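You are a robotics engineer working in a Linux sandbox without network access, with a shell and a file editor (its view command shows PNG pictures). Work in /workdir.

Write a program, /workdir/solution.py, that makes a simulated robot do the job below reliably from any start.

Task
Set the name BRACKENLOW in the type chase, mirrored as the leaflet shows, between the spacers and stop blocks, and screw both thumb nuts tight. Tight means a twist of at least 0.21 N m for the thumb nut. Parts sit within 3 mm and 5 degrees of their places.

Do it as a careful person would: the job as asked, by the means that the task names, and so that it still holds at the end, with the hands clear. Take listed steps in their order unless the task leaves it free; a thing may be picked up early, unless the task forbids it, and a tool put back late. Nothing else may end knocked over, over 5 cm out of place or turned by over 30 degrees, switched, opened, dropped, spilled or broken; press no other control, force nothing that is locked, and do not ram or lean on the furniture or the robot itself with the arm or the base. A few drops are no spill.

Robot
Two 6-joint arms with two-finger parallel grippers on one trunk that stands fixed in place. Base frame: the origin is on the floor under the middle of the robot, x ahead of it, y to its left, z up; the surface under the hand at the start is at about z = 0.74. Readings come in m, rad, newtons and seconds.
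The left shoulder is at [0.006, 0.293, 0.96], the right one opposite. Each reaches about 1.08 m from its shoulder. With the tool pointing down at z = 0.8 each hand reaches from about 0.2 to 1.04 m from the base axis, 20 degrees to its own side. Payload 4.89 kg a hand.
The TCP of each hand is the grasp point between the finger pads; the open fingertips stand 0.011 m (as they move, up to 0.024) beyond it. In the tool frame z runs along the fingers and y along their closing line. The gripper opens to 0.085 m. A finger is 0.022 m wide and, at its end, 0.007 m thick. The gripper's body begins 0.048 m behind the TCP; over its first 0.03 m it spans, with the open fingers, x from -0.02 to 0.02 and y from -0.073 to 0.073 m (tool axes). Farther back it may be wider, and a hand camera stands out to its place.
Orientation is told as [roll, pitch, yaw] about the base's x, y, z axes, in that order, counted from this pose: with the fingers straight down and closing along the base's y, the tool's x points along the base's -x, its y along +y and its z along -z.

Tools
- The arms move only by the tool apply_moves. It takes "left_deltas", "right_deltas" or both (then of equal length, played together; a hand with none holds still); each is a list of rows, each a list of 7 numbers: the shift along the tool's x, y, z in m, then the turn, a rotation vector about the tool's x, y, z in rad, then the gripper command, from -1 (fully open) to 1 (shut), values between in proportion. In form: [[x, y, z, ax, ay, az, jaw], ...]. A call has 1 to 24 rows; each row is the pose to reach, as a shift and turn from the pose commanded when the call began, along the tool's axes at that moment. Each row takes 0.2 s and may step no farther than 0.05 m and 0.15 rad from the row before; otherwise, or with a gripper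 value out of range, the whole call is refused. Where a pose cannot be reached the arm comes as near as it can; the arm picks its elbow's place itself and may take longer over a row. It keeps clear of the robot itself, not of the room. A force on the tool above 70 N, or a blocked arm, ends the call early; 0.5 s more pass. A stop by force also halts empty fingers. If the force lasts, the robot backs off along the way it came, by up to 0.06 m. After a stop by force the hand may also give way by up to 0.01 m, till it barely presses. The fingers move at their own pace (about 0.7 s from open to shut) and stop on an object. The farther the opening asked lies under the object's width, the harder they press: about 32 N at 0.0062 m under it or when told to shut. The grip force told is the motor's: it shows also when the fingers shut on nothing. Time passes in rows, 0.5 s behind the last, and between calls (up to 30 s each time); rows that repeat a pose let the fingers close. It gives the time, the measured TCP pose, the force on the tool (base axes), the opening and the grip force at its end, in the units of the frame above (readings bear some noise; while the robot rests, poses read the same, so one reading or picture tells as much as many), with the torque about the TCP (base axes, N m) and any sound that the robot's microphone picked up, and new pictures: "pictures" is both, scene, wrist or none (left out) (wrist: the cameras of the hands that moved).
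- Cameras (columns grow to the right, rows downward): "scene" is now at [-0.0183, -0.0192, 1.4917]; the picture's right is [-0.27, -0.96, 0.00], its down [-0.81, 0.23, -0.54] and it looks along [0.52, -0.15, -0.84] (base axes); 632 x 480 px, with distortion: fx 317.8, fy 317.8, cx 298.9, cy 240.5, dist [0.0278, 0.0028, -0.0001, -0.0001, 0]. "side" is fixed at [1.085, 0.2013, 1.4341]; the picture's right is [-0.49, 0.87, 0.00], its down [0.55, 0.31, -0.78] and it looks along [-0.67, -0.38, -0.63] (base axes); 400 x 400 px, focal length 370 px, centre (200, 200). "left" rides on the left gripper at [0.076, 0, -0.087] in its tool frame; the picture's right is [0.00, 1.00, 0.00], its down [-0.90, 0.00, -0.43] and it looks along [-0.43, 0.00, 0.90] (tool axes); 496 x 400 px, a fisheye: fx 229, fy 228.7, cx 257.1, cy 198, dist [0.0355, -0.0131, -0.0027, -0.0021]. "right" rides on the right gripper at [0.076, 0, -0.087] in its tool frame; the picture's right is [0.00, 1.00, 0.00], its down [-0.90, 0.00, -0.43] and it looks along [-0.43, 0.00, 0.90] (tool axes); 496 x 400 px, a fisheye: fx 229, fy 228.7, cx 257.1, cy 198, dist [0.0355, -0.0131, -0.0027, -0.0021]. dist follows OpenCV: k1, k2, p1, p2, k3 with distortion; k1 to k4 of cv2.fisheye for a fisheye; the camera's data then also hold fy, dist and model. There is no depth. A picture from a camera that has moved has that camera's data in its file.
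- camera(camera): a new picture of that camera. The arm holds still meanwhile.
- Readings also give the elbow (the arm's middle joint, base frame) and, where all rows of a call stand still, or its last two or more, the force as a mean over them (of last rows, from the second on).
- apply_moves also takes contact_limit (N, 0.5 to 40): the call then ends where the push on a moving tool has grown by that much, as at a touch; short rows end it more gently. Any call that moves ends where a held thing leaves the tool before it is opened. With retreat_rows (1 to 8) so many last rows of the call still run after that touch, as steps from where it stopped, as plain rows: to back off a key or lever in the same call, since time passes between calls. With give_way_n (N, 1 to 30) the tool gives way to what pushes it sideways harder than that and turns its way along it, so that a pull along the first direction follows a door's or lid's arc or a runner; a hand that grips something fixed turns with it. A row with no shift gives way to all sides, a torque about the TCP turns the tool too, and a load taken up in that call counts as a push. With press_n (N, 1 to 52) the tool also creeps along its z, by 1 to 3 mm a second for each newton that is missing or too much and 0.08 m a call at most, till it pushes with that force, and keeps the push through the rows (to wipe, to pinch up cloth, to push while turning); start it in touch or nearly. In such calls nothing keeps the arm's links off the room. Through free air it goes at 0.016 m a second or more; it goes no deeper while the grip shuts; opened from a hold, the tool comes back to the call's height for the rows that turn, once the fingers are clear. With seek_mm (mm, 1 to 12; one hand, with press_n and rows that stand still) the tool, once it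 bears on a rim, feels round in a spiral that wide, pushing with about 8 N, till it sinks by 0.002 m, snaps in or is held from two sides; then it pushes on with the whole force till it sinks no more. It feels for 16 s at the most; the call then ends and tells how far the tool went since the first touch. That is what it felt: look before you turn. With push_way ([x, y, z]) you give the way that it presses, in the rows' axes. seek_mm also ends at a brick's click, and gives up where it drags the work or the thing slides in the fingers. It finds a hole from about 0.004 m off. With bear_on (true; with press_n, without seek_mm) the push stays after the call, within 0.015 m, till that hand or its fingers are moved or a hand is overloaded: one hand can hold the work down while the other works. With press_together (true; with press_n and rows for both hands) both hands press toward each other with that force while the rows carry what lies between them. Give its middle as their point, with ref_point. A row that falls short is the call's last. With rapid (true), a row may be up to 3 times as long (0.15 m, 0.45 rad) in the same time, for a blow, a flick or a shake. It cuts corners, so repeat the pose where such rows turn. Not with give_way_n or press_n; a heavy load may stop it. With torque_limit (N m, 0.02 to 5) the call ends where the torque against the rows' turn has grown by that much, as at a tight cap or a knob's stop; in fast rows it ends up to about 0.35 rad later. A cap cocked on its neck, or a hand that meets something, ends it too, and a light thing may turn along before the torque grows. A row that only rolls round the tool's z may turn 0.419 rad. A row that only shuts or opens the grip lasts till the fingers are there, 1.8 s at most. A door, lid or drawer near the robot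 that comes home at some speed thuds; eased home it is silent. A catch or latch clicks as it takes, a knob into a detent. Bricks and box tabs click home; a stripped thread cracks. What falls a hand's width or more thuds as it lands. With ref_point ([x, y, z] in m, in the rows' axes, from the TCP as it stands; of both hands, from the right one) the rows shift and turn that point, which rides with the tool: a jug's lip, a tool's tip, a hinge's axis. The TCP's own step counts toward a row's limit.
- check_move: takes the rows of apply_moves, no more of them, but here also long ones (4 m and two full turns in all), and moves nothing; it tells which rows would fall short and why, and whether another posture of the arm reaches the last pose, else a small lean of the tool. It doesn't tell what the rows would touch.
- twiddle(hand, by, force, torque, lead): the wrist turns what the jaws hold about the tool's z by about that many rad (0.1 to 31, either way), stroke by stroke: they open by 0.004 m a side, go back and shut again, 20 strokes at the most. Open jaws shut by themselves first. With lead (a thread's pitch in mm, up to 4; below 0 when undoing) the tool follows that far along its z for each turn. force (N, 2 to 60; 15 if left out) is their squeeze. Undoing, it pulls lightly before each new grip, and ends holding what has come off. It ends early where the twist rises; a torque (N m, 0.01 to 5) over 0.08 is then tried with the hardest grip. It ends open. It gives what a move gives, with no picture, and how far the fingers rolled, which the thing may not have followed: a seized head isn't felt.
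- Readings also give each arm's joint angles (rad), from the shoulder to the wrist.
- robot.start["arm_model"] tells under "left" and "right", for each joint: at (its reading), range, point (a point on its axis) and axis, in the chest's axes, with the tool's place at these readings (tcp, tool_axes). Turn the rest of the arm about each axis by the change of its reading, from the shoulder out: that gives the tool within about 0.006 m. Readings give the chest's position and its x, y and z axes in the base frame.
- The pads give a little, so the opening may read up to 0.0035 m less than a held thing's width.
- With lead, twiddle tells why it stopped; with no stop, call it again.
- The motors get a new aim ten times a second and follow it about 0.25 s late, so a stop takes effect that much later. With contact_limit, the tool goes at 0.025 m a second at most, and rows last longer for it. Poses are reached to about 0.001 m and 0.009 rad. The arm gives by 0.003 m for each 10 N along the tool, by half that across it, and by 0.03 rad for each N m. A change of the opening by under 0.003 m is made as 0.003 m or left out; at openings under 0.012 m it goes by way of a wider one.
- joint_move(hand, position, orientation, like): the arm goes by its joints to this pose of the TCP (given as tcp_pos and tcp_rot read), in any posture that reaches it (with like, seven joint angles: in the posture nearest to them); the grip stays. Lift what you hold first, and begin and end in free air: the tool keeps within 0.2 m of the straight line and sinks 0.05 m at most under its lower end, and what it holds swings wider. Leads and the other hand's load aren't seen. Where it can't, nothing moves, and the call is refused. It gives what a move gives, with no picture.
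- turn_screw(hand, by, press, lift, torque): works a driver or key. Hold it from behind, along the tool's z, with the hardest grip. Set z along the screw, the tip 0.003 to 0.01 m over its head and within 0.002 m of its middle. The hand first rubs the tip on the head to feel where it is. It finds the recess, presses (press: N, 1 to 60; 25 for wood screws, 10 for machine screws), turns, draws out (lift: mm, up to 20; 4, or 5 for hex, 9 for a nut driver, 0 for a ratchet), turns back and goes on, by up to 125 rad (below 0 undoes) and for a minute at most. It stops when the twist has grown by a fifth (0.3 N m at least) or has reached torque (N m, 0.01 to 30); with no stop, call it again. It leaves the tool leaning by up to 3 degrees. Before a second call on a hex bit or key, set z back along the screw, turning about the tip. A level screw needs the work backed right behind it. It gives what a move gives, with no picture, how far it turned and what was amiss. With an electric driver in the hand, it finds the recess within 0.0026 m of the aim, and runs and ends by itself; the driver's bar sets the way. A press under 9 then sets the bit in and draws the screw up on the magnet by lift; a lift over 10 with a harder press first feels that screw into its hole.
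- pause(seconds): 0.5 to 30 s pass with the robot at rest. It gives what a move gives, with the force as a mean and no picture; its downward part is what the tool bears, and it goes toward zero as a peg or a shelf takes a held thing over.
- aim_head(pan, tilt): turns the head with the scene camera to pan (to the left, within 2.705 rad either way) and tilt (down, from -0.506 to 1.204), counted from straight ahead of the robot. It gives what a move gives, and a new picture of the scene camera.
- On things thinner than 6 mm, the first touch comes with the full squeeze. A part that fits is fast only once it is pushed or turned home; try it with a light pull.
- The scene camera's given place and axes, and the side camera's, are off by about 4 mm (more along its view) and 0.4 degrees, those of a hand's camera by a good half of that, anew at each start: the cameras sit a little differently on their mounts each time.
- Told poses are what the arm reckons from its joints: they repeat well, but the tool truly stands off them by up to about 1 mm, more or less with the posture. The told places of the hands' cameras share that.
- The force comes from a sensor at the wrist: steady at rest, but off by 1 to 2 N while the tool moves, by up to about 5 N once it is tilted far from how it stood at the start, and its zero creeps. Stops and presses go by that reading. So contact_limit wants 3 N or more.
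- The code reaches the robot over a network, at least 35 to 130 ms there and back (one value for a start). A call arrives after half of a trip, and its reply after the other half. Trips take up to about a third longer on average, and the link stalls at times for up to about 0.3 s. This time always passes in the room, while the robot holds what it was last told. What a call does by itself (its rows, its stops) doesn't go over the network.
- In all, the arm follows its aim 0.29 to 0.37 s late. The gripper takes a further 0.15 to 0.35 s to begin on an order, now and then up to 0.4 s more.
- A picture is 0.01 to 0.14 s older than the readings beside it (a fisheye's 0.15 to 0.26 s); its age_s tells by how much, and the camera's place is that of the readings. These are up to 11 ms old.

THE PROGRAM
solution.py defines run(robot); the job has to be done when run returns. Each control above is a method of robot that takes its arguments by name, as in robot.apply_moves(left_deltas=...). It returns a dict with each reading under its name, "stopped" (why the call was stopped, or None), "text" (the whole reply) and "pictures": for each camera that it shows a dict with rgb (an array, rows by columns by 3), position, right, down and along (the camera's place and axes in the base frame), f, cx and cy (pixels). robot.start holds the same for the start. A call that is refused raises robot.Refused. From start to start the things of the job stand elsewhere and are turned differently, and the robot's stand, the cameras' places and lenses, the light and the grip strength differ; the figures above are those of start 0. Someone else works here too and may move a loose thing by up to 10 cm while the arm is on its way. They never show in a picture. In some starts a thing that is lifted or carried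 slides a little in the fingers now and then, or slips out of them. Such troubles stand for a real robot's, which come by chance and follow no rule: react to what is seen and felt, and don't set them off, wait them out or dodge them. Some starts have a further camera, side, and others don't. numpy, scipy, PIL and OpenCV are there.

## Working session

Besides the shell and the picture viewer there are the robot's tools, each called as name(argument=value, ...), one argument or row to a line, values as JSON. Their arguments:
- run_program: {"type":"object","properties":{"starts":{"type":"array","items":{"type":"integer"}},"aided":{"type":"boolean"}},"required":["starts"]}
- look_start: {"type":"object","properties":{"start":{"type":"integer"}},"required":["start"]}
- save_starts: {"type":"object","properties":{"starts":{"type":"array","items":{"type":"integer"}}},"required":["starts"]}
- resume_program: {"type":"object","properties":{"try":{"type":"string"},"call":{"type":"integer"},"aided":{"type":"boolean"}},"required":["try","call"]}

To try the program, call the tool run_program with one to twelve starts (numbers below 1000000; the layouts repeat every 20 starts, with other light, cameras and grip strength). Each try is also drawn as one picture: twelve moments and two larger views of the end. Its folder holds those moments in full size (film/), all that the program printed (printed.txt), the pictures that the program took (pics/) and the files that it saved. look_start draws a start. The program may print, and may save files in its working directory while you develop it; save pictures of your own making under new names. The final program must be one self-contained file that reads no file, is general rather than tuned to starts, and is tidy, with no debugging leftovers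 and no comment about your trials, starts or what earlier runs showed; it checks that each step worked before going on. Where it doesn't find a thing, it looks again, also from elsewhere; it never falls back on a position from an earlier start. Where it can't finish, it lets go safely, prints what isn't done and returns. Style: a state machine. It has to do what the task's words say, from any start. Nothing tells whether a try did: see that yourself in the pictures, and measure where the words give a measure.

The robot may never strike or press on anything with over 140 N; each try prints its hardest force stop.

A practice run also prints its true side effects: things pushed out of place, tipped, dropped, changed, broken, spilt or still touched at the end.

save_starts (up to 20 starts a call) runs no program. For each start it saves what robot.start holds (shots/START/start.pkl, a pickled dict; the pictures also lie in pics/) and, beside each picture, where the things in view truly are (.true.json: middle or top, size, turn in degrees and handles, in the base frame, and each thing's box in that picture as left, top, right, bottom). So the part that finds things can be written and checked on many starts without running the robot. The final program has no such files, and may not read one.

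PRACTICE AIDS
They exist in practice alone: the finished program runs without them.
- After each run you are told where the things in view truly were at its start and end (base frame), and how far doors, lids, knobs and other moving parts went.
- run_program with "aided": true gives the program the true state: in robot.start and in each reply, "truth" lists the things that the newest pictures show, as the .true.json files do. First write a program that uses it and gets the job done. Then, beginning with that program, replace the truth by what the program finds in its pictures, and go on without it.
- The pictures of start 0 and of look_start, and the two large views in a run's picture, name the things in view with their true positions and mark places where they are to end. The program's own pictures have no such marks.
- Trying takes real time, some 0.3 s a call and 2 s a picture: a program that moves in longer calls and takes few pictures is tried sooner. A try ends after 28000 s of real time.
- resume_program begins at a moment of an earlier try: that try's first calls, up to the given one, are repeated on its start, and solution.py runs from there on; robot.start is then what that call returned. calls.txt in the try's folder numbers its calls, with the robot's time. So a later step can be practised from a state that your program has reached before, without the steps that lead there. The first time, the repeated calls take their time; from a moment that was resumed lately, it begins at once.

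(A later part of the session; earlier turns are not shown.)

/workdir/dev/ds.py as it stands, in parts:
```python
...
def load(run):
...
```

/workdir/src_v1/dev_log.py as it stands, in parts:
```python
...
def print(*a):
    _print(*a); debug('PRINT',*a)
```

```bash
cd /workdir; cat src/p4_hand.py src/p5_plan.py
```

```text
# ---------------------------------------------------------------- arms

FULL_OPENING = 85 * MM
FINGER_WIDTH, FINGERTIP = 22 * MM, 24 * MM
HOVER = 90 * MM
WRIST_OFFSET, WRIST_RANGE = 0.134, 2.98
NEAREST, FARTHEST = 0.282, 0.89
POINTING_DOWN = np.diag([-1.0, 1.0, -1.0, 1.0])
CAMERA_MOUNT = np.array([[0, -0.9031, -0.4295, 0.0755], [1, 0, 0, 0],
                         [0, -0.4295, 0.9031, -0.0872], [0, 0, 0, 1]])

# Sections through fingers, gripper and wrist: distance from the tips, half width, thickness.
PROFILE = np.array([[0, 11, 8], [20, 11, 20], [38, 14, 24], [55, 20, 40], [72, 20, 50],
                    [102, 40, 40], [230, 50, 50], [315, 130, 130]]) * MM


class Trouble(Exception):
    """A step did not go as planned."""


def tool_pose(position, yaw, lean=0.0):
    """The tool pointing down, turned by yaw and leant about its closing line."""
    return nudged(pose(position, yaw) @ POINTING_DOWN, [0, 0, 0, 0, lean, 0])


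def gripper_points(width, opening):
    """Points in the tool's frame of all that the hand fills as it closes on a width."""
    points = [plane_grid(pose([0.07, 0, -0.07]), 0.03, 0.025, 0.005).reshape(-1, 3)]
    for back in np.r_[0:45:3, 45:120:8, 120:316:15] * MM:
        half, thickness = (np.interp(back, PROFILE[:, 0], PROFILE[:, k]) for k in (1, 2))
        ys = np.linspace(width / 2 if back < 45 * MM else 0, opening / 2 + thickness, 8)
        grid = np.meshgrid(np.linspace(-half, half, 12), np.r_[ys, -ys], FINGERTIP - back)
        points.append(np.stack(grid, -1).reshape(-1, 3))
    return np.concatenate(points)


class Hand:
    """One arm with its gripper and camera."""

    def __init__(self, robot, side):
        self.robot, self.side = robot, side
        self.inward = 1 if side == "right" else -1
        chest = np.array(robot.start["chest position"])
        self.shoulder = chest + robot.start["arm_model"][side]["point"][0]
        self.other_shoulder = self.shoulder * [1, -1, 1]
        self.mount, self.mat_height = CAMERA_MOUNT, TABLE_HEIGHT
        self.calibrated = False
        self.least_y = -np.inf
        self.jaw, self.holding = -1.0, False
        self.read(robot.start)
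        self.adopt_measured_pose()

    def read(self, reply):
        self.position = reply[self.side + "_tcp_pos"] - np.array([0, 0, self.mat_height])
        self.tool = pose(self.position)
        self.tool[:3, :3] = Rotation.from_euler("xyz", reply[self.side + "_tcp_rot"]).as_matrix()
        self.tool = self.tool @ POINTING_DOWN
        self.force = np.array(reply[self.side + "_ft_force"])
        self.torque = np.array(reply[self.side + "_wrist_torque"])
        self.opening = reply[self.side + "_grip_width"]
        self.joints = reply[self.side + "_joint angles"]
        return reply

    def adopt_measured_pose(self):
        """Takes the measured pose as the commanded one, as the robot does after feeling."""
        self.aim = self.tool.copy()
        rough = self.inward * (self.joints[0] - self.joints[-1])
        self.yaw = rough + wrap(yaw_of(self.tool[:3, [1]]) - np.pi / 2 - rough)
        self.lean = float(np.arctan2(self.tool[2, 0], -self.tool[2, 2]))

    def reaches(self, point):
        return NEAREST < distance(point, self.shoulder) < FARTHEST

    def within_reach(self, point):
        """The nearest level place to a point that the hand can get to."""
        arm = np.array(point[:2]) - self.shoulder[:2]
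        radius = np.linalg.norm(arm)
        return self.shoulder[:2] + arm * np.clip(radius, NEAREST + MM, FARTHEST - MM) / radius

    def heading(self, point):
        """The tool's yaw over a point with the wrist in the middle of its range."""
        radius = max(distance(point, self.shoulder), WRIST_OFFSET)
        bearing = np.arctan2(point[1] - self.shoulder[1], point[0] - self.shoulder[0])
        return float(bearing - self.inward * np.arcsin(WRIST_OFFSET / radius))

    def wrist_yaw(self, point, yaw):
        """The yaw plus the whole turns with which the wrist gets there, or None."""
        turn = wrap(yaw - self.heading(point))
        return self.heading(point) + turn if abs(turn) < WRIST_RANGE else None

    def rows(self, poses):
        steps = relative(self.aim, np.array(poses))
        turns = Rotation.from_matrix(steps[:, :3, :3]).as_rotvec()
        return [[*map(float, step[:3, 3]), *map(float, turn), self.jaw]
                for step, turn in zip(steps, turns)]

    def path(self, position, yaw, lean, step):
        start = np.array([*self.aim[:3, 3], self.yaw, self.lean])
        change = np.array([*position, yaw, lean]) - start
        count = np.ceil(max(np.linalg.norm(change[:3]) / step, np.hypot(*change[3:]) / 0.13, 1))
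        path = [start + change * (k + 1) / count for k in range(int(count))]
        for row in path[:-1] if distance(position, start) > 0.02 else []:
            row[:2] = self.within_reach(row)
        return path

    def can_go(self, position, yaw, lean):
        """Asks the robot whether the arm gets to a pose."""
        path = self.path(position, yaw, lean, 0.035)[::-4][::-1]
        rows = self.rows([tool_pose(row[:3], *row[3:]) for row in path])
        return "fall short" not in self.robot.check_move(**{self.side + "_deltas": rows})["text"]

    def play(self, poses, **options):
        reply = self.read(self.robot.apply_moves(**{self.side + "_deltas": self.rows(poses)},
                                                 **options))
        if self.holding and (self.opening < 8 * MM or "left the tool" in (reply["stopped"] or "")):
            self.holding = False
            self.adopt_measured_pose()
            raise Trouble(f"the part has slipped out of the {self.side} hand")
        return reply

    def move(self, position=None, yaw=None, lean=None, step=0.035, rest=0, **options):
        """Goes along a straight line; a stop leaves the aim where the tool got."""
        position = self.aim[:3, 3] if position is None else position
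        path = self.path(position, self.yaw if yaw is None else yaw,
                         self.lean if lean is None else lean, step)
        while path:
            leg, path = path[:20], path[20:]
            poses = [tool_pose(row[:3], *row[3:]) for row in leg]
            if path:
                reply = self.play(poses, **{**options, "pictures": "none"})
            else:
                reply = self.play(poses + poses[-1:] * rest, **options)
            if reply["stopped"] or np.linalg.norm(self.position - leg[-1][:3]) > 4 * MM:
                self.adopt_measured_pose()
                return {**reply, "stopped": reply["stopped"] or "the arm fell short"}
            self.aim, (self.yaw, self.lean) = poses[-1], leg[-1][3:]
            if np.linalg.norm(self.force) < 3:
                self.aim[:3, 3] += 0.25 * (self.position - self.aim[:3, 3])
        return reply

    def go(self, *where, **options):
        """A move through free air, which nothing should stop."""
        reply = self.move(*where, **options)
        if reply["stopped"]:
            raise Trouble(f"the {self.side} hand's move ended early: {reply['stopped']}")
        return reply

    def rise(self, height):
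        """Goes straight up if it is lower than a height, then points straight down."""
        if self.aim[2, 3] < height - MM:
            self.go([*self.aim[:2, 3], height], step=0.015)
        if abs(self.lean) > 0.05:
            self.go(lean=0.0)

    def look(self, *where, **options):
        reply = self.go(*where, rest=3, pictures="wrist", **options)
        return View(reply["pictures"][self.side], self)

    def look_down(self, spot, yaw, height=HOVER, step=0.035):
        """Takes a picture with the camera as nearly over a spot as the arm allows."""
        place = spot[:2] + CAMERA_MOUNT[0, 3] * direction(yaw)
        place = self.within_reach(np.maximum(place, [-np.inf, self.least_y]))
        turn = np.clip(wrap(yaw - self.heading(place)), -WRIST_RANGE, WRIST_RANGE)
        return self.look([*place, height], self.heading(place) + turn, 0.0, step=step)

    def look_round(self, spot):
        """Takes pictures of a spot from six sides and from above."""
        views = []
        for turn, sides in ((-1.05, (1, -1)), (0, (-1, 0, 1)), (1.05, (1, -1))):
            yaw = self.heading(spot) + turn
            views += [self.look_down(spot[:2] + 0.11 * side * direction(yaw + np.pi / 2), yaw)
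                      for side in sides]
        return views

    def lower(self, height, step=1.5 * MM, limit=4):
        """Goes straight down to a height; tells whether it got there without a touch."""
        return not self.move([*self.aim[:2, 3], height], step=step, contact_limit=limit)["stopped"]

    def feel_mat(self, spot):
        """Learns the mat's height with the fingertips."""
        self.grip(20 * MM)
        self.go([*spot, HOVER], self.heading(spot), 0.0)
        self.lower(FINGERTIP + 8 * MM, 5 * MM)
        self.lower(FINGERTIP - 20 * MM)
        self.press(2)
        error = self.position[2] - FINGERTIP
        self.rise(HOVER)
        self.grip(FULL_OPENING)
        if abs(error) > 15 * MM:
            raise Trouble("the mat is not where it should be felt")
        self.mat_height += error
        self.aim[2, 3] -= error

    def grip(self, opening):
        """Moves the fingers to an opening; zero shuts them with full force."""
        self.jaw, self.holding = float(np.clip(1 - 2 * opening / FULL_OPENING, -1, 1)), False
        self.play([self.aim])
        self.holding = opening == 0 and self.opening > 8 * MM

    def twiddle(self, by, **options):
        reply = self.read(self.robot.twiddle(hand=self.side, by=by, force=20, **options))
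        self.adopt_measured_pose()
        self.jaw, self.holding = 1 - 2 * self.opening / FULL_OPENING, False
        return reply

    def press(self, force, rows=3, **options):
        reply = self.play([self.aim] * rows, press_n=force, **options)
        self.adopt_measured_pose()
        return reply


# ---------------------------------------------------------------- planning

TIP_HEIGHT, NUT_TIP_HEIGHT, SHALLOW_GRIP = 12.5 * MM, 4 * MM, 5.5 * MM
FINGER_MARGIN = 1.5 * MM
ROOM_FOR_LAST = 1.0 * MM
LEAN_RANGE = (-0.5, 1.0)


@dataclass(eq=False)
class Slot:
    """A place at x along the chase; seat is the pose in which its part was last seen there."""

    kind: str
    x: float
    seat: np.ndarray = None

    @property
    def on_stud(self):
        return self.kind in HOLE_RADII

    def pose(self, x=None):
        bottom = FLOOR + (SIZES["block"][2] if self.kind == "nut" else 0)
        return pose([self.x if x is None else x, 0, bottom + SIZES[self.kind][2] / 2],
                    np.pi * (self.kind in NAME))

    def takes(self, kind, seen):
        """Whether a part seen in the chase's frame sits here; a nut may still be screwed up."""
        offset = relative(self.pose(), seen)
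        ends = offset[0, 0] if kind in NAME.replace("O", "") else abs(offset[0, 0])
        if kind == "nut":
            return kind == self.kind and offset[2, 2] > 0.97 and np.hypot(*offset[:2, 3]) < 2.5 * MM
        return (kind == self.kind and min(ends, offset[2, 2]) > 0.99
                and np.linalg.norm(offset[:3, 3]) < 2.5 * MM)

    def face(self, side):
        return self.seat[0, 3] + side * SIZES[self.kind][0] / 2


def lay_out_line():
    """The slots from the W's end to the B's, with the slack shared evenly."""
    kinds = ["block", "spacer", *NAME[::-1], "spacer", "block"]
    lengths = np.array([SIZES[kind][0] for kind in kinds])
    pitches = (lengths[1:] + lengths[:-1]) / 2
    pitches += (2 * STUD_X - pitches.sum()) / len(pitches)
    return [Slot(kind, STUD_X - x) for kind, x in zip(kinds, np.r_[0, pitches.cumsum()])]


@dataclass
class Fitting:
    """How a part goes into its slot: lowered at entry, then slid along to home."""

    entry: float
    home: float
    finger_shift: float
    tip_height: float
    snug: bool = False


@dataclass
class Grasp:
    """Where a hand takes a part; unless direct, it serves to set it aside at rest_lean."""

    hand: Hand
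    position: np.ndarray
    yaw: float
    width: float
    cost: float
    direct: bool
    lean: float = 0.0
    rest_lean: float = 0.0
    opening: float = FULL_OPENING


def plan_fitting(line, slot):
    """Keeps the fingers clear of the slot's neighbours, or above them where it is snug."""
    if slot.on_stud:
        return Fitting(slot.x, slot.x, 0.0, NUT_TIP_HEIGHT if slot.kind == "nut" else TIP_HEIGHT)
    index = line.index(slot)
    length, _, height = SIZES[slot.kind]
    upper = line[index - 1].face(-1)
    lower = next(other for other in line[index + 1:] if other.seat is not None).face(1)
    overhang = max(FINGER_WIDTH / 2 + FINGER_MARGIN - length / 2, 0)
    if upper - lower - length < 10 * MM:
        middle = (upper + lower) / 2
        return Fitting(middle, middle, overhang, height - SHALLOW_GRIP, snug=True)
    home = slot.x + ROOM_FOR_LAST * index / (len(line) - 3)
    return Fitting(min(home, upper - length / 2) - 3 * MM, home, -overhang, TIP_HEIGHT)


def strain(hand, position, yaw):
    """How far the wrist must turn for a pose; infinite where the hand cannot take it."""
    wrist = hand.wrist_yaw(position, yaw)
    camera = position[:2] - CAMERA_MOUNT[0, 3] * direction(yaw)
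    if wrist is None or not hand.reaches(position) or distance(camera, hand.other_shoulder) < 0.17:
        return np.inf
    return abs(wrist - hand.heading(position))


def direct_grasps(hand, part, goal, fitting):
    """Grasps from which an upright part can go straight to its goal."""
    height = part.bottom + fitting.tip_height + FINGERTIP
    if part.kind == "nut":
        for yaw in hand.heading(part.position) + np.arange(-6, 6) * np.pi / 6:
            cost = strain(hand, part.position, yaw) + (0 if hand.reaches(goal[:, 3]) else np.inf)
            yield Grasp(hand, np.array([*part.position[:2], height]), yaw, SIZES["nut"][0], cost, True)
        return
    line_yaw = yaw_of(goal) - np.pi * (part.kind in NAME)
    there = goal[:2, 3] + fitting.finger_shift * direction(line_yaw)
    flips = (0,) if part.kind in NAME else (0, np.pi)
    for flip, turn in itertools.product(flips, (0, np.pi)):
        along = yaw_of(part.pose) + flip + line_yaw - yaw_of(goal)
        here = part.position[:2] + fitting.finger_shift * direction(along)
        cost = 0.3 * strain(hand, here, along + turn) + strain(hand, there, line_yaw + turn)
        yield Grasp(hand, np.array([*here, height]), along + turn, DEPTH, cost, True)


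def plan_roll(part, axis, yaw, lean):
    """For a part held across one of its axes: the lean at which it comes down flat and
    most nearly upright, and the quarter turns that it then still needs."""
    up = part.pose[:3, 0 if axis == 2 else 2]
    tipped = np.arctan2(-up[:2] @ direction(yaw), up[2])
    options = []
    for quarters in range(-2, 3):
        wanted = lean + tipped - quarters * np.pi / 2
        rest_lean = float(np.clip(wanted, *LEAN_RANGE))
        left = abs(quarters) % 2 if part.kind in ("block", "spacer") else abs(quarters)
        if abs(wanted - rest_lean) < 0.3:
            options.append((1 if axis == 2 else left, abs(rest_lean), rest_lean))
    left, _, rest_lean = min(options)
    return rest_lean, left


def side_grasps(hand, part):
    """Grasps for setting a part aside; those that right it, and deep, centred ones are cheap."""
    for axis, sign, lean in itertools.product(range(3), (1, -1), (0.0, LEAN_RANGE[0])):
        closing = sign * part.pose[:3, axis]
        if abs(closing[2]) > 0.6:
            continue
        yaw = np.arctan2(closing[1], closing[0]) - np.pi / 2
        width = part.extent([*direction(yaw + np.pi / 2), 0])
        rest_lean, left = plan_roll(part, axis, yaw, lean)
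        tool = tool_pose(part.position, yaw, lean)
        for shift, bite in itertools.product(np.arange(-3, 4) * 3 * MM, (13, 10, 7, 4.5)):
            position = transform(tool, [shift, 0, bite * MM - part.half_height - FINGERTIP])
            cost = (20 * left + 10 * abs(closing[2]) + 4 * abs(lean) + abs(rest_lean) + 30 / bite
                    + abs(shift) / (3 * MM) + 0.3 * strain(hand, position, yaw))
            yield Grasp(hand, position, yaw, width, cost, False, lean, rest_lean)


def best_grasp(grasps, relief):
    """The cheapest grasp with room for the hand, opened as wide as may be; or None."""
    for grasp in sorted(grasps, key=lambda grasp: grasp.cost):
        tool = tool_pose(grasp.position, grasp.yaw, grasp.lean)
        for play in (5 * MM, 3.5 * MM, 2 * MM) if np.isfinite(grasp.cost) else ():
            grasp.opening = grasp.width + 2 * play
            if relief.clears(transform(tool, gripper_points(grasp.width, grasp.opening))):
                grasp.yaw = grasp.hand.wrist_yaw(grasp.position, grasp.yaw)
                return grasp
    return None


def squeezed(held):
    """A part's pose in the tool's frame once the fingers have centred and squared it."""
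    closing = held[:3, np.abs(held[1, :3]).argmax()]
    turn = Rotation.from_rotvec(np.cross(closing, [0, np.sign(closing[1]), 0]))
    result = pose(held[:3, 3] * [1, 0, 1])
    result[:3, :3] = turn.as_matrix() @ held[:3, :3]
    return result


def resting_poses(grasp, kind, held, relief, hands):
    """Yields tool places and yaws that bring a held part down on a free spot of the mat.

    A leaning hand keeps its body away from the leaflet.  An upright one ends an eighth of
    a turn off its heading, so that the wrist can take the part again from every side.
    """
    hand, lean = grasp.hand, grasp.rest_lean
    points = gripper_points(grasp.width, grasp.width + 8 * MM)
    for spot in relief.free_spots(hands, hand.position):
        wanted = np.copysign(np.pi / 2, lean) if abs(lean) > 0.3 else hand.heading(spot) + np.pi / 4
        for yaw in wanted + np.array([0, -0.35, 0.35]):
            tool = tool_pose([0, 0, 0], yaw, lean)
            part, hull = Part(kind, tool @ held), transform(tool, points)
            position = np.array([*(spot - part.position[:2]), -min(part.bottom, hull[:, 2].min())])
            if np.isfinite(strain(hand, position, yaw)) and relief.clears(hull + position + [0, 0, 3 * MM]):
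                yield position, hand.wrist_yaw(position, yaw)
```

```bash
cd /workdir; cat src/p35_find.py src/p37_hunt.py src/dev_log.py
```

```text
# ---------------------------------------------------------------- finding things

@dataclass(eq=False)
class Part:
    """A loose part; its pose is that of the middle of its body."""

    kind: str
    pose: np.ndarray
    match: float = 0.0

    @property
    def position(self):
        return self.pose[:3, 3]

    @property
    def fits(self):
        return self.match > (0.78 if self.kind in NAME else 0.44)

    @property
    def upright(self):
        return self.pose[2, 2] > 0.99

    @property
    def stands(self):
        """Whether it stands upright on the bare mat."""
        return self.upright and self.bottom < 3 * MM

    @property
    def half_height(self):
        return self.extent([0, 0, 1]) / 2

    @property
    def bottom(self):
        return self.position[2] - self.half_height

    @property
    def top(self):
        return self.position[2] + self.half_height

    def extent(self, way):
        """Its size measured along a direction."""
        shares = np.abs(way @ self.pose[:3, :3])
        if self.kind == "nut":
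            shares = np.array([np.hypot(*shares[:2]), 0, shares[2]])
        return float(shares @ SIZES[self.kind])

    def outline(self):
        """Its shadow on the mat."""
        if self.kind == "nut" and self.upright:
            return self.position[:2] + circle(SIZES["nut"][0] / 2, 12)
        corners = np.array(list(itertools.product((-0.5, 0.5), repeat=3))) * SIZES[self.kind]
        return cv2.convexHull(np.float32(transform(self.pose, corners)[:, :2]))[:, 0]


def chase_obstacles(chase):
    """The outline and height of the chase's body, shaft, handle and studs."""
    pieces = [(rectangle(CHASE_LENGTH, CHASE_WIDTH), RIM),
              (rectangle(SHAFT_WIDTH, SHAFT_LENGTH) + [0, SHAFT_Y], RIM),
              (rectangle(HANDLE_WIDTH, HANDLE_LENGTH) + [0, HANDLE_Y], HANDLE_WIDTH)]
    pieces += [(circle(4 * MM, 8) + [x, 0], STUD_TOP) for x in (STUD_X, -STUD_X)]
    return [(laid_out(chase, outline), top) for outline, top in pieces]


def best_views(views, point, count):
    """The views that show a point most nearly from above."""
    around = point + np.c_[circle(15 * MM, 4), np.zeros(4)]
    showing = [view for view in views if view.shows(view.project(around)).all()]
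    return sorted(showing, key=lambda view: distance(view.camera[:3, 3], point))[:count]


def fit_in_frame(views, kind, start, frame, spans, steps):
    """The part that best fits the views, searched from a start along a frame's axes."""
    attitude = relative(frame, start)
    models = [(GLYPH_MODELS[kind], 1), (SOLIDS[kind], 0.5)] if kind in NAME else [(SOLIDS[kind], 1)]

    def score(frames, models=models):
        return sum(weight * model.score(view, frames @ attitude)
                   for view in views for model, weight in models) / len(views)

    frame, _ = best_pose(score, frame, spans, steps)
    return Part(kind, frame @ attitude, float(score(frame[None], models[:1])[0]))


def fit_part(views, kind, start, reach=2 * MM, turn=0.1):
    """The part that best fits the views near a pose, shifted and turned on the level."""
    frame = pose(start[:3, 3], yaw_of(start[:3, [np.abs(start[2, :2]).argmin()]]))
    stride = max(0.8 * MM, reach / 4)
    twist = 0 if kind == "nut" else max(0.06, turn / 10)
    return fit_in_frame(views, kind, start, frame, [reach, reach, 0, 0, 0, turn],
                        [stride, stride, 0, 0, 0, twist])


class Map:
    """Several views blended into one picture from straight above."""

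    CELL, HEIGHT = 1.5 * MM, 20 * MM

    def __init__(self, views, mat):
        self.views, self.frame = views, pose([*mat, self.HEIGHT])
        self.points = plane_grid(self.frame, *(MAT_HALF + 0.06), self.CELL)
        total, weights = np.zeros(self.points.shape), np.zeros(self.points.shape[:2])
        for view in views:
            rgb, seen = view.flat(view.rgb, self.points)
            sight = view.camera[:3, 3] - self.points
            weight = seen * (sight[..., 2] / np.linalg.norm(sight, axis=-1)) ** 16
            total += weight[..., None] * rgb
            weights += weight
        self.rgb = np.float32(total / (weights[..., None] + 1e-12))
        self.seen = weights > 1e-3
        green = greenness(cv2.blur(self.rgb, (2, 2))) > 0.08
        mat = cv2.morphologyEx(np.uint8(green), cv2.MORPH_CLOSE, np.ones((51, 51)))
        border = (cv2.dilate(mat, np.ones((15, 15))) > mat) & self.seen
        table = np.median(tint(self.rgb)[border], 0) if border.any() else np.inf
        on_table = (np.linalg.norm(tint(self.rgb) - table, axis=-1) < 0.08) & (mat == 0)
        self.things = np.float32(~(self.seen & (green | on_table)))
        self.things = cv2.morphologyEx(self.things, cv2.MORPH_OPEN, np.ones((3, 3)))

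    def cells(self, points):
        return (points[..., :2] - self.points[0, 0, :2]) / self.CELL

    def erase(self, outline):
        cells = np.int32(np.round(self.cells(outline)))
        cv2.fillConvexPoly(self.things, cells, 0)
        cv2.polylines(self.things, [cells], True, 0, 3)

    def find_chase(self):
        """The chase's pose, or None."""
        body = plane_grid(pose(), 0.15, 0.02, 0.01).reshape(-1, 3)[::2]
        rim = Solid(rim_edges(rectangle(CHASE_LENGTH + 0.02, CHASE_WIDTH + 0.02), 0, 1), 0.015)
        things = cv2.GaussianBlur(self.things, (0, 0), 3)

        def score(poses):
            inside, outside = (sample(things, self.cells(transform(poses, points))).mean(-1)
                               for points in (body, rim.points))
            return inside - outside

        spans = np.maximum(self.points[-1, -1] - self.frame[:3, 3] - 0.05, 0)
        rough, match = best_pose(score, self.frame, [*spans[:2], 0, 0, 0, np.pi / 2],
                                 [0.016, 0.012, 0, 0, 0, 0.1])
        sides = [pose([*rough[:2, 3], 0], yaw_of(rough) + turn) for turn in (0, np.pi)]
        grip = plane_grid(pose([0, HANDLE_Y, 0]), 0.004, 0.024, 0.004)
        redness = [sample(tint(self.rgb)[..., 0], self.cells(transform(side, grip))).mean()
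                   for side in sides]
        if match < 0.6 or max(redness) < 0.15:
            return None
        return fit_chase(self.views, sides[np.argmax(redness)], 3 * MM)[0]

    def spots(self):
        """Yields the places of small things that are not erased yet, the clearest first."""
        around = cv2.blur(self.things, (45, 45))
        for _ in range(30):
            clearness = cv2.GaussianBlur(self.things, (0, 0), 4) * (around < 0.5) - around
            if clearness.max() < 0.2:
                return
            spot = self.points[np.unravel_index(clearness.argmax(), clearness.shape)]
            self.erase(spot[:2] + circle(7 * MM, 8))
            yield spot


def fit_chase(views, start, reach):
    """The chase's pose that best fits the views near a start, and how well it does."""
    ends = transform(start, [[side * CHASE_LENGTH / 2, 0, RIM] for side in (1, -1)])
    lengthwise = any(distance(view.camera[:3, 3], end) < 0.1
                     for end in ends for view in best_views(views, end, 1))

    def score(poses):
        found = [SOLIDS["chase"].contrasts(view, poses) for view in views]
        return sum((contrast * weight).sum(-1) for contrast, weight in found) / sum(
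            weight.sum(-1) + 1 for _, weight in found)

    return best_pose(score, start, [reach * lengthwise, reach, 0, 0, 0, reach / 0.2],
                     [MM * lengthwise, 0.75 * MM, 0, 0, 0, 0.005])


def looks_right(part, views):
    """Whether a fitted part matches well and its upper face has the colour of its kind."""
    up = np.abs(part.pose[2, :3]).argmax()
    face = np.insert(np.r_[circle(0.28, 12), circle(0.36, 12)], up,
                     np.sign(part.pose[2, up]) / 2, axis=1)
    points = transform(part.pose, face * SIZES[part.kind])[None]
    colours = np.array([view.flat(view.colour, points)[0][0] for view in views])
    usual = np.median(colours, 1)
    even = np.linalg.norm(colours - usual[:, None], axis=-1).mean() < 0.2
    light = usual[:, 0].mean() - np.log(MAT_COLOUR.mean() + 20)
    shade = light < 0.45 if part.kind == "block" else light > -0.4
    return part.fits and even and shade and np.abs(usual[:, 1:]).max() < 0.22


def identify(views, point):
    """The part that stands upright on the mat at a point, or None."""
    views = best_views(views, point, 2)
    if not views:
        return None
    letter, start, _ = read_letter(views[0], np.array([*point[:2], TYPE_HEIGHT]))
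    part = fit_part(views[:1], letter, start, 1.6 * MM, 0.3)
    if part.fits:
        return part
    for kind in ("block", "nut", "spacer"):
        part = fit_part(views, kind, pose([*point[:2], SIZES[kind][2] / 2]), 6 * MM, np.pi / 2)
        if looks_right(part, views):
            return part
    return None


def still_there(part, views):
    """Whether a part that stood on the mat is seen standing in the same place."""
    views = best_views(views, part.position, 1)
    if not (views and part.stands):
        return False
    seen = fit_part(views, part.kind, part.pose)
    debug('still', seen.kind, seen.match, relative(part.pose, seen.pose))
    return seen.fits and distance(seen.position, part.position) < 2.5 * MM


def calibrate(hand, views, letters):
    """Corrects the camera's mount till all views agree on the letters; gives the error left."""
    tops = np.array([transform(part.pose, [0, 0, TYPE_HEIGHT / 2]) for part in letters])
    sightings = []
    for view, (index, letter) in itertools.product(views, enumerate(letters)):
        if best_views([view], tops[index], 1) and distance(view.camera[:3, 3], tops[index]) < 0.13:
            name, start, _ = read_letter(view, tops[index], 13)
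            seen = fit_part([view], name, start, MM, 0.06)
            if name == letter.kind and seen.match > 0.85:
                top = transform(seen.pose, [0, 0, TYPE_HEIGHT / 2])
                sightings.append((view, index, view.project(top)))
    if len(sightings) < 2 * len(views):
        return np.inf
    mount = hand.mount

    def errors(unknowns):
        hand.mount = nudged(mount, unknowns[:6] * MM)
        places = tops + np.c_[unknowns[6:].reshape(-1, 2) * MM, np.zeros(len(tops))]
        pixels = [view.project(places[index]) - pixel for view, index, pixel in sightings]
        return np.r_[np.ravel(pixels), 0.04 * unknowns[:3], 0.02 * unknowns[3:]]

    result = least_squares(errors, np.zeros(6 + 2 * len(tops)), loss="soft_l1", f_scale=0.3)
    return float(np.median(np.abs(errors(result.x)[:2 * len(sightings)])))


# ---------------------------------------------------------------- finding fallen parts

QUARTER_TURNS = nudged(np.eye(4), np.c_[np.zeros((24, 3)), Rotation.create_group("O").as_rotvec()])
HUNT_REACH = 35 * MM


class Relief:
    """The heights of all that stands on the mat, on a grid of millimetres."""

    CELLS = 800

    def __init__(self, mat, chase, obstacles):
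        self.mat, self.corner = mat, mat - self.CELLS / 2 * MM
        heights = np.zeros((self.CELLS, self.CELLS), np.float32)
        body, *others = chase_obstacles(chase)
        pocket = laid_out(chase, rectangle(POCKET_LENGTH, POCKET_WIDTH)), FLOOR
        for outline, top in [body, pocket] + sorted(others + obstacles, key=lambda other: other[1]):
            cv2.fillConvexPoly(heights, np.int32((outline - self.corner) / MM * 16), top, shift=4)
        self.least = cv2.erode(heights, np.ones((5, 5)))
        self.most = np.maximum(cv2.dilate(heights, np.ones((3, 3))), MM)

    def under(self, grid, points):
        cells = np.clip(np.int32((points[..., :2] - self.corner) / MM + 0.5), 0, self.CELLS - 1)
        return grid[cells[..., 1], cells[..., 0]]

    def hovering(self, poses, points):
        """How far a body with these points could sink from each pose."""
        points = transform(poses, points)
        return (points[..., 2] - self.under(self.least, points)).min(-1)

    def clears(self, points):
        """Whether all points stay above the things on the mat and in front of the leaflet."""
        beyond = self.mat[1] - MAT_HALF[1] - LEAFLET_GAP - points[:, 1]
        leaflet = np.minimum(beyond * LEAFLET_SLOPE, LEAFLET_TOP)
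        return bool((points[:, 2] - np.maximum(self.under(self.most, points), leaflet) > MM).all())

    def free_spots(self, hands, near):
        """Places on the mat, first those with room all round and in reach, close to a point."""
        spots = plane_grid(pose([*self.mat, 0]), *(MAT_HALF - 0.04), 0.015).reshape(-1, 3)[:, :2]
        rooms = cv2.distanceTransform(np.uint8(self.most < 2 * MM), cv2.DIST_L2, 5) * MM

        def merit(spot):
            reached = sum(hand.reaches(spot + step) for hand in hands for step in circle(0.015, 4))
            return 10 * min(self.under(rooms, spot), 0.045) + 0.1 * reached - distance(spot, near)

        return sorted(spots[self.under(rooms, spots) > 0.025], key=merit, reverse=True)


def stuff_of(kind, view):
    """Which pixels have a colour that a part of this kind can have."""
    red, blue = np.moveaxis(tint(view.rgb), -1, 0)
    if kind in NAME:
        likely = (red - blue > 0.2) & (red < 0.45) | (view.rgb[..., 0] > 235)
    else:
        likely = (np.abs(red - blue) < 0.22) & (greenness(view.rgb) < 0.06)
    return cv2.GaussianBlur(np.float32(likely), (0, 0), 1)


def facing(view, points, normals):
    """How squarely a view sees faces; zero where it only grazes them."""
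    sight = view.camera[:3, 3] - points
    return np.clip((sight * normals).sum(-1) / np.linalg.norm(sight, axis=-1) - 0.2, 0, 0.3)


def type_face(views, box):
    """Which way a letter's face points: it is the rough side, or else the hidden one."""

    def roughness(turn):
        frame, half = box.pose @ turn, np.abs(SIZES[box.kind] @ turn[:3, :3]) / 2
        face = plane_grid(frame @ pose([0, 0, half[2] - 0.7 * MM]), *(half[:2] - 4 * MM), 2 * MM)
        weights = [facing(view, face.mean((0, 1)), frame[:3, 2]) for view in views]
        if sum(weights) < 0.05:
            return 0.1 - 0.1 * frame[2, 2]
        lights = [view.flat(view.colour[..., 0], face)[0] for view in views]
        return np.average([sum(np.abs(np.diff(light, axis=axis)).mean() for axis in (0, 1))
                           for light in lights], weights=weights)

    return (box.pose @ max(QUARTER_TURNS, key=roughness))[:3, 2]


def squared_up(part):
    """The part set exactly level if it nearly is, and in the plainest of its equal poses."""
    frame = part.pose.copy()
    if part.kind in ("block", "spacer") and frame[2, 2] < 0:
        frame = nudged(frame, [0, 0, 0, np.pi, 0, 0])
    if part.kind == "nut":
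        frame = frame @ pose(yaw=np.arctan2(frame[2, 1], frame[2, 0]))
    steepest = frame[:3, np.abs(frame[2, :3]).argmax()]
    if abs(steepest[2]) > 0.99:
        tilt = Rotation.from_rotvec(np.cross(steepest, [0, 0, np.sign(steepest[2])]))
        frame[:3, :3] = tilt.as_matrix() @ frame[:3, :3]
    part = Part(part.kind, frame, part.match)
    if part.bottom < 3 * MM:
        frame[2, 3] = part.half_height
    return part


class Hunt:
    """A search in views from all sides for a part that may lie any way up and on anything."""

    def __init__(self, views, kind, relief):
        self.views, self.kind, self.relief = views, kind, relief
        self.solid = Solid(part_edges(kind), 6 * MM)
        core = np.array(list(itertools.product(np.linspace(-0.35, 0.35, 6), repeat=3))) * SIZES[kind]
        core = core[np.hypot(*core[:, :2].T) > HOLE_RADII.get(kind, 0)]
        self.body = np.r_[self.solid.points, core]
        self.stuffs = [stuff_of(kind, view) for view in views]
        self.random = np.random.default_rng(0)

    def likeness(self, poses, width=1.2):
        """How well the edges show, less a little for hovering and much for a wrong colour."""
        inner = transform(poses, 0.8 * self.solid.points)
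        upper = inner[..., 2] > poses[:, None, 2, 3] + 3 * MM
        edges = filled = total = 0
        for view, stuff in zip(self.views, self.stuffs):
            contrast, weight = self.solid.contrasts(view, poses, width)
            edges += (contrast * weight).sum(-1)
            total += weight.sum(-1)
            filled += (sample(stuff, view.project(inner)) * upper).sum(-1) / upper.sum(-1)
        return (edges / np.maximum(total, 12 * len(self.views))
                - 0.6 * np.maximum(0.85 - filled / len(self.views), 0)
                - 4 * self.relief.hovering(poses, self.body))

    def legibility(self, poses):
        """How well the letter reads in each pose; neutral where its face is turned away."""
        weights = np.array([facing(view, poses[:, :3, 3], poses[:, :3, 2]) for view in self.views])
        scores = np.array([GLYPH_MODELS[self.kind].score(view, poses) for view in self.views])
        return (weights * scores).sum(0) / (weights.sum(0) + 0.01)

    def settled(self, poses, share=1.0):
        """The poses lifted out of what they sink into, and a share of them let down on it."""
        hovering = self.relief.hovering(poses, self.body)
        poses[:, 2, 3] -= hovering * ((hovering < 0) | (self.random.random(len(poses)) < share))
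        return poses

    def climb(self, score, poses, stages):
        """Lets the best poses take random steps uphill; each stage is (survivors, step size)."""
        poses = self.settled(poses, 0.5)
        values = np.concatenate([score(poses[i:i + 1000]) for i in range(0, len(poses), 1000)])
        for survivors, size in stages:
            order = np.argsort(-values)[:survivors]
            poses, values = poses[order], values[order]
            for _ in range(16):
                steps = self.random.normal(size=(len(poses), 6)) * np.repeat([size, size / 0.014], 3)
                steps *= self.random.random(steps.shape) < 0.5
                moved = self.settled(nudged(poses, steps), 0.6)
                found = score(moved)
                poses[found > values], values = moved[found > values], np.maximum(found, values)
        return poses[np.argsort(-values)]

    def near(self, spot, count=6000):
        """The best fit near a spot."""
        level = nudged(np.eye(4), np.outer(self.random.random(count), [0, 0, 0, 0, 0, np.pi]))
        poses = np.r_[level @ self.random.choice(QUARTER_TURNS, count), level]
        poses[count:, :3, :3] = Rotation.random(count, self.random).as_matrix()
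        poses[:, :2, 3] = spot[:2] + self.random.uniform(-HUNT_REACH, HUNT_REACH, (2 * count, 2))
        poses = self.climb(lambda poses: self.likeness(poses, 3), poses,
                           [(400, 3 * MM), (150, 2 * MM), (60, 1.2 * MM)])
        fine = [(192, 1.2 * MM), (96, MM), (40, 0.6 * MM), (10, 0.3 * MM)]
        poses = self.climb(self.likeness, (poses[:8, None] @ QUARTER_TURNS).reshape(-1, 4, 4), fine)
        match = float(self.likeness(poses[:1])[0])
        if self.kind in NAME:
            face = type_face(self.views, Part(self.kind, poses[0]))

            def score(poses):
                return (self.likeness(poses) + 0.06 * np.maximum(poses[:, :3, 2] @ face, 0)
                        + 0.3 * np.maximum(self.legibility(poses) - 0.3, 0))

            poses = self.climb(score, np.repeat(poses[0] @ QUARTER_TURNS, 8, 0), fine)
            if poses[0, 2, 2] > 0.95:
                match = min(match, float(self.legibility(poses[:1])[0]) - 0.15)
        return squared_up(Part(self.kind, poses[0], match))


import pickle as _pickle, time as _time
class _Rec:
    def __init__(s, robot):
        s._r = robot; s.start = robot.start; s.Refused = robot.Refused; s.log = [dict(name='start', kw={}, reply=robot.start)]
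    def __getattr__(s, name):
        fn = getattr(s._r, name)
        def call(**kw):
            r = fn(**kw); s.log.append(dict(name=name, kw=kw, reply=r)); return r
        return call
_run = run
def run(robot):
    rec = _Rec(robot); _LOG.append(rec); t = _time.process_time()
    try: _run(rec)
    finally:
        print('cpu', round(_time.process_time() - t, 1))
        _pickle.dump(rec.log, open('log.pkl', 'wb'))
def debug(*a):
    out=[]
    for x in a:
        if isinstance(x,np.ndarray) and x.shape==(4,4):
            out.append('['+' '.join(f'{v:.1f}' for v in x[:3,3]*1e3)+' | '+' '.join(f'{v:.0f}' for v in Rotation.from_matrix(x[:3,:3]).as_rotvec()*1e3)+']')
        elif isinstance(x,np.ndarray): out.append(str(np.round(x,4).tolist()))
        elif isinstance(x,float): out.append(f'{x:.4f}')
        else: out.append(str(x))
    _dbg.write(f"#{len(_LOG[0].log)-1} "+' '.join(out)+'\n'); _dbg.flush()
_dbg=open('debug.txt','w')
_LOG=[]
_print=print
def print(*a):
    _print(*a); debug('PRINT',*a)
```

```bash
cd /workdir; ls runs | tail -12; ls runs/015_start15 runs/015_start15/film; cat dev/rep.py; cat runs/015_start5/calls.txt | tail -8; tail -5 runs/015_start5/debug.txt
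```

```text
014_start15
014_start16
014_start17
014_start3
014_start6
014_start8
015_start1
015_start14
015_start15
015_start18
015_start4
015_start5
runs/015_start15:
calls.txt
debug.txt
film
film.png
log.pkl
pics
printed.txt
solution.py

runs/015_start15/film:
00_0s.png
01_18s.png
02_30s.png
03_46s.png
04_66s.png
05_84s.png
06_97s.png
07_116s.png
08_138s.png
09_163s.png
10_182s.png
11_204s.png
import sys,re,pickle,numpy as np
sys.path.insert(0,'/workdir/dev')
W=dict(zip("BRACKENLOW",(18.9, 19.9, 21.6, 18.1, 20.8, 16.8, 22.5, 15.5, 23.5, 27.9)))
def final(run):
    log=pickle.load(open(f'/workdir/runs/{run}/log.pkl','rb'))
    return log
if __name__=='__main__':
    for run in sys.argv[2:]:
        print('==',run)
        for l in open(f'/workdir/runs/{run}/debug.txt'):
            if re.search(sys.argv[1],l): print(l.rstrip()[:200])
407 1214.4 s apply_moves
408 1219.2 s apply_moves
409 1220.8 s apply_moves
410 1222.7 s apply_moves
411 1224.8 s apply_moves
412 1226.9 s apply_moves
413 1231.5 s apply_moves
414 1235.5 s apply_moves
#411 seat B 0.9648 [-1.3 -0.9 0.0 | 0 0 6]
#412 seat spacer 0.6175 [0.6 0.5 0.0 | 0 0 -18]
#414 PRINT finish: the left hand's move ended early: the arm fell short
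#414 PRINT The name is set and locked.
#414 PRINT cpu 40.3000
```

```bash
cd /workdir; python dev/rep.py 'proof|twiddle|turned|nut down' runs/015_start1 runs/015_start4 runs/015_start18 | cut -c1-220
```

```text
== runs/015_start1Traceback (most recent call last):
  File "/workdir/dev/rep.py", line 10, in <module>
    for l in open(f'/workdir/runs/{run}/debug.txt'):
             ~~~~^^^^^^^^^^^^^^^^^^^^^^^^^^^^^^^^^^
FileNotFoundError: [Errno 2] No such file or directory: '/workdir/runs/runs/015_start1/debug.txt'
```

```bash
cd /workdir; python dev/rep.py 'proof|twiddle|turned|nut down' 015_start1 015_start4 015_start18 | cut -c1-220; python - <<'E'
import pickle
log=pickle.load(open('runs/015_start5/log.pkl','rb'))
for i in (412,413,414):
    print(i,log[i]['reply']['text'][:900]); print()
E
```

```text
== 015_start1
#361 nut down 0.0397 [0.0, -0.1, -0.6]
#362 turned 0.0389 [-0.5, -0.6, 2.6] [0.0, 0.03, 0.06]
#363 twiddle None 16.2320 0.0356 [0.1342, 0.0003, 0.0655] 0.0030
#365 twiddle None 15.7080 0.0325 [0.1327, -0.0002, 0.0586] 0.0110
#367 twiddle the twist at the wrist rose to the torque asked for 2.5130 0.0320 [0.1328, 0.0002, 0.0612] 0.0000
#370 proof stopped in row 4 (right hand): the torque grew by the amount asked; the commanded pose is now the measured one 0.0259 [0.01, 0.01, -0.18] [0.5 0.1 -0.3 | 2 0 26]
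#398 nut down 0.0448 [0.6, 0.6, 1.3]
#400 turned 0.0391 [-5.5, -0.9, 4.7] [-0.03, 0.09, 0.03]
#401 twiddle None 16.4060 0.0358 [-0.1334, 0.0003, 0.0647] 0.0050
#403 twiddle None 15.7080 0.0327 [-0.1332, 0.0, 0.0579] 0.0120
#405 twiddle the twist at the wrist rose to the torque asked for 2.5130 0.0322 [-0.1331, 0.0001, 0.0619] -0.0010
#408 proof stopped in row 3 (left hand): the torque grew by the amount asked; the commanded pose is now the measured one 0.0259 [-0.29, 0.1, -0.02] [-0.0 -0.1 0.1 | 0 -2 21]
== 015_start4
#443 nut down 0.0394 [-0.2, 0.0, -0.3]
#444 turned 0.0389 [-3.5, 0.3, 3.0] [-0.04, 0.08, 0.04]
#445 twiddle None 16.2320 0.0357 [0.1324, 0.0002, 0.065] -0.0070
#447 twiddle None 15.7080 0.0325 [0.132, -0.0001, 0.0588] -0.0070
#449 twiddle the twist at the wrist rose to the torque asked for 2.4430 0.0321 [0.1327, 0.0002, 0.0614] 0.0040
#452 proof stopped in row 3 (right hand): the torque grew by the amount asked; the commanded pose is now the measured one 0.0259 [0.0, 0.07, -0.09] [0.2 -0.3 -0.6 | 4 4 10]
#468 nut down 0.0394 [0.5, 0.5, -0.5]
#469 turned 0.0389 [-2.2, 1.4, 2.8] [0.06, 0.21, 0.05]
#470 twiddle None 16.4060 0.0356 [-0.1326, -0.0, 0.0635] -0.0120
#472 twiddle None 15.7080 0.0325 [-0.1326, -0.0001, 0.0601] -0.0070
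#474 twiddle the twist at the wrist rose to the torque asked for 2.4430 0.0320 [-0.1328, -0.0001, 0.0615] 0.0010
#477 proof stopped in row 3 (left hand): the torque grew by the amount asked; the commanded pose is now the measured one 0.0259 [0.01, -0.01, -0.11] [0.1 0.1 0.4 | -0 2 7]
== 015_start18
#275 nut down 0.0398 [-0.1, 0.1, -2.4]
#276 turned 0.0385 [3.2, -1.9, 1.8] [0.03, 0.02, 0.03]
#277 twiddle None 16.0570 0.0353 [0.1337, 0.0002, 0.0642] -0.0030
#279 twiddle None 15.7080 0.0322 [0.1334, 0.0, 0.0595] 0.0030
#281 twiddle the twist at the wrist rose to the torque asked for 2.5480 0.0317 [0.1332, -0.0002, 0.0613] 0.0000
#284 proof stopped in row 3 (right hand): the torque grew by the amount asked; the commanded pose is now the measured one 0.0259 [-0.04, -0.01, -0.03] [-0.3 0.0 -0.2 | 0 0 5]
#312 nut down 0.0396 [-0.6, 0.1, 0.6]
#313 turned 0.0389 [-0.6, 0.3, 3.8] [0.01, -0.1, 0.0]
#314 twiddle None 16.2320 0.0357 [-0.1324, 0.0001, 0.065] -0.0050
#316 twiddle None 15.7080 0.0326 [-0.1327, 0.0001, 0.0594] 0.0020
#318 twiddle the twist at the wrist rose to the torque asked for 2.4610 0.0321 [-0.1326, -0.0001, 0.0621] 0.0000
#321 proof stopped in row 3 (left hand): the torque grew by the amount asked; the commanded pose is now the measured one 0.0259 [-0.03, -0.14, -0.07] [0.2 0.3 -0.2 | 0 0 6]
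412 clock: 1226.9
left_tcp_pos: [0.3883, -0.1235, 0.8322]
left_tcp_rot: [-0.003, -0.002, 0.021]
left_ft_force: [-0.3, 0.1, 0.4]
left_mean force: [-0.57, 0.08, 0.35]
left_wrist_torque: [0.02, -0.07, -0.02]
left_grip_width: 0.0853
left_grip_force: 0.2
left_joint angles: [0.815, 0.539, 0.0, 1.724, 2.267, 1.569, 0.834]
left_elbow: [0.2049, 0.2558, 1.3249]
right_tcp_pos: [0.5511, -0.3301, 1.2033]
right_tcp_rot: [-0.003, 0.0, 0.007]
right_ft_force: [-0.1, 0.3, -0.2]
right_mean force: [-0.15, 0.28, -0.38]
right_wrist_torque: [-0.04, -0.03, -0.03]
right_grip_width: 0.04
right_grip_force: 0.0
right_joint angles: [-0.089, -0.014, 0.0, 1.429, 1.415, 1.574, -0.096]
right_elbow: [0.0552, -0.4119, 1.3851]
left joints allow a turn about the tool's z of: [3.84, -2.094]
chest position: [-0.0001, -0.0001, 0.9599]
chest axes: [[1.0, 0.0, 0.0], [0.0, 1.0, 0.0], [0.0, 0.0, 1.0]]
head pan, tilt: [-0.271, 1.009]

413 clock: 1231.5
left_tcp_pos: [0.3888, -0.1234, 1.1025]
left_tcp_rot: [-0.003, -0.002, 0.021]
left_ft_force: [-0.5, -0.3, 0.0]
left_wrist_torque: [0.06, -0.12, -0.02]
left_grip_width: 0.0853
left_grip_force: 0.0
left_joint angles: [0.813, 0.307, 0.0, 1.318, 1.628, 1.569, 0.834]
left_elbow: [0.1431, 0.3222, 1.365]
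right_tcp_pos: [0.5512, -0.3301, 1.2033]
right_tcp_rot: [-0.003, 0.0, 0.007]
right_ft_force: [-0.3, 0.2, -0.5]
right_wrist_torque: [-0.03, -0.03, -0.03]
right_grip_width: 0.04
right_grip_force: 0.0
right_joint angles: [-0.089, -0.014, 0.0, 1.429, 1.415, 1.574, -0.096]
right_elbow: [0.0552, -0.4119, 1.3851]
left joints allow a turn about the tool's z of: [3.84, -2.094]
chest position: [-0.0001, -0.0001, 0.9599]
chest axes: [[1.0, 0.0, 0.0], [0.0, 1.0, 0.0], [0.0, 0.0, 1.0]]
head pan, tilt: [-0.271, 1.009]

414 clock: 1235.5
left_tcp_pos: [0.4956, 0.4002, 1.1429]
left_tcp_rot: [-0.003, 0.002, 0.01]
left_ft_force: [-0.6, -0.6, 0.3]
left_wrist_torque: [0.09, -0.13, 0.01]
left_grip_width: 0.0853
left_grip_force: 0.1
left_joint angles: [-0.269, -0.182, 0.0, 1.733, 1.55, 1.569, -0.258]
left_elbow: [-0.012, 0.3929, 1.3781]
right_tcp_pos: [0.5511, -0.3302, 1.2033]
right_tcp_rot: [-0.003, 0.0, 0.007]
right_ft_force: [0.0, 0.2, 0.0]
right_wrist_torque: [-0.04, -0.01, -0.03]
right_grip_width: 0.04
right_grip_force: 0.2
right_joint angles: [-0.089, -0.014, 0.0, 1.429, 1.415, 1.574, -0.096]
right_elbow: [0.0552, -0.4119, 1.3851]
left joints allow a turn about the tool's z of: [2.793, -3.316]
chest position: [-0.0002, -0.0001, 0.9599]
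chest axes: [[1.0, 0.0, 0.0001], [0.0, 1.0, 0.0001], [-0.0001, -0.0001, 1.0]]
head pan, tilt: [-0.271, 1.009]
```

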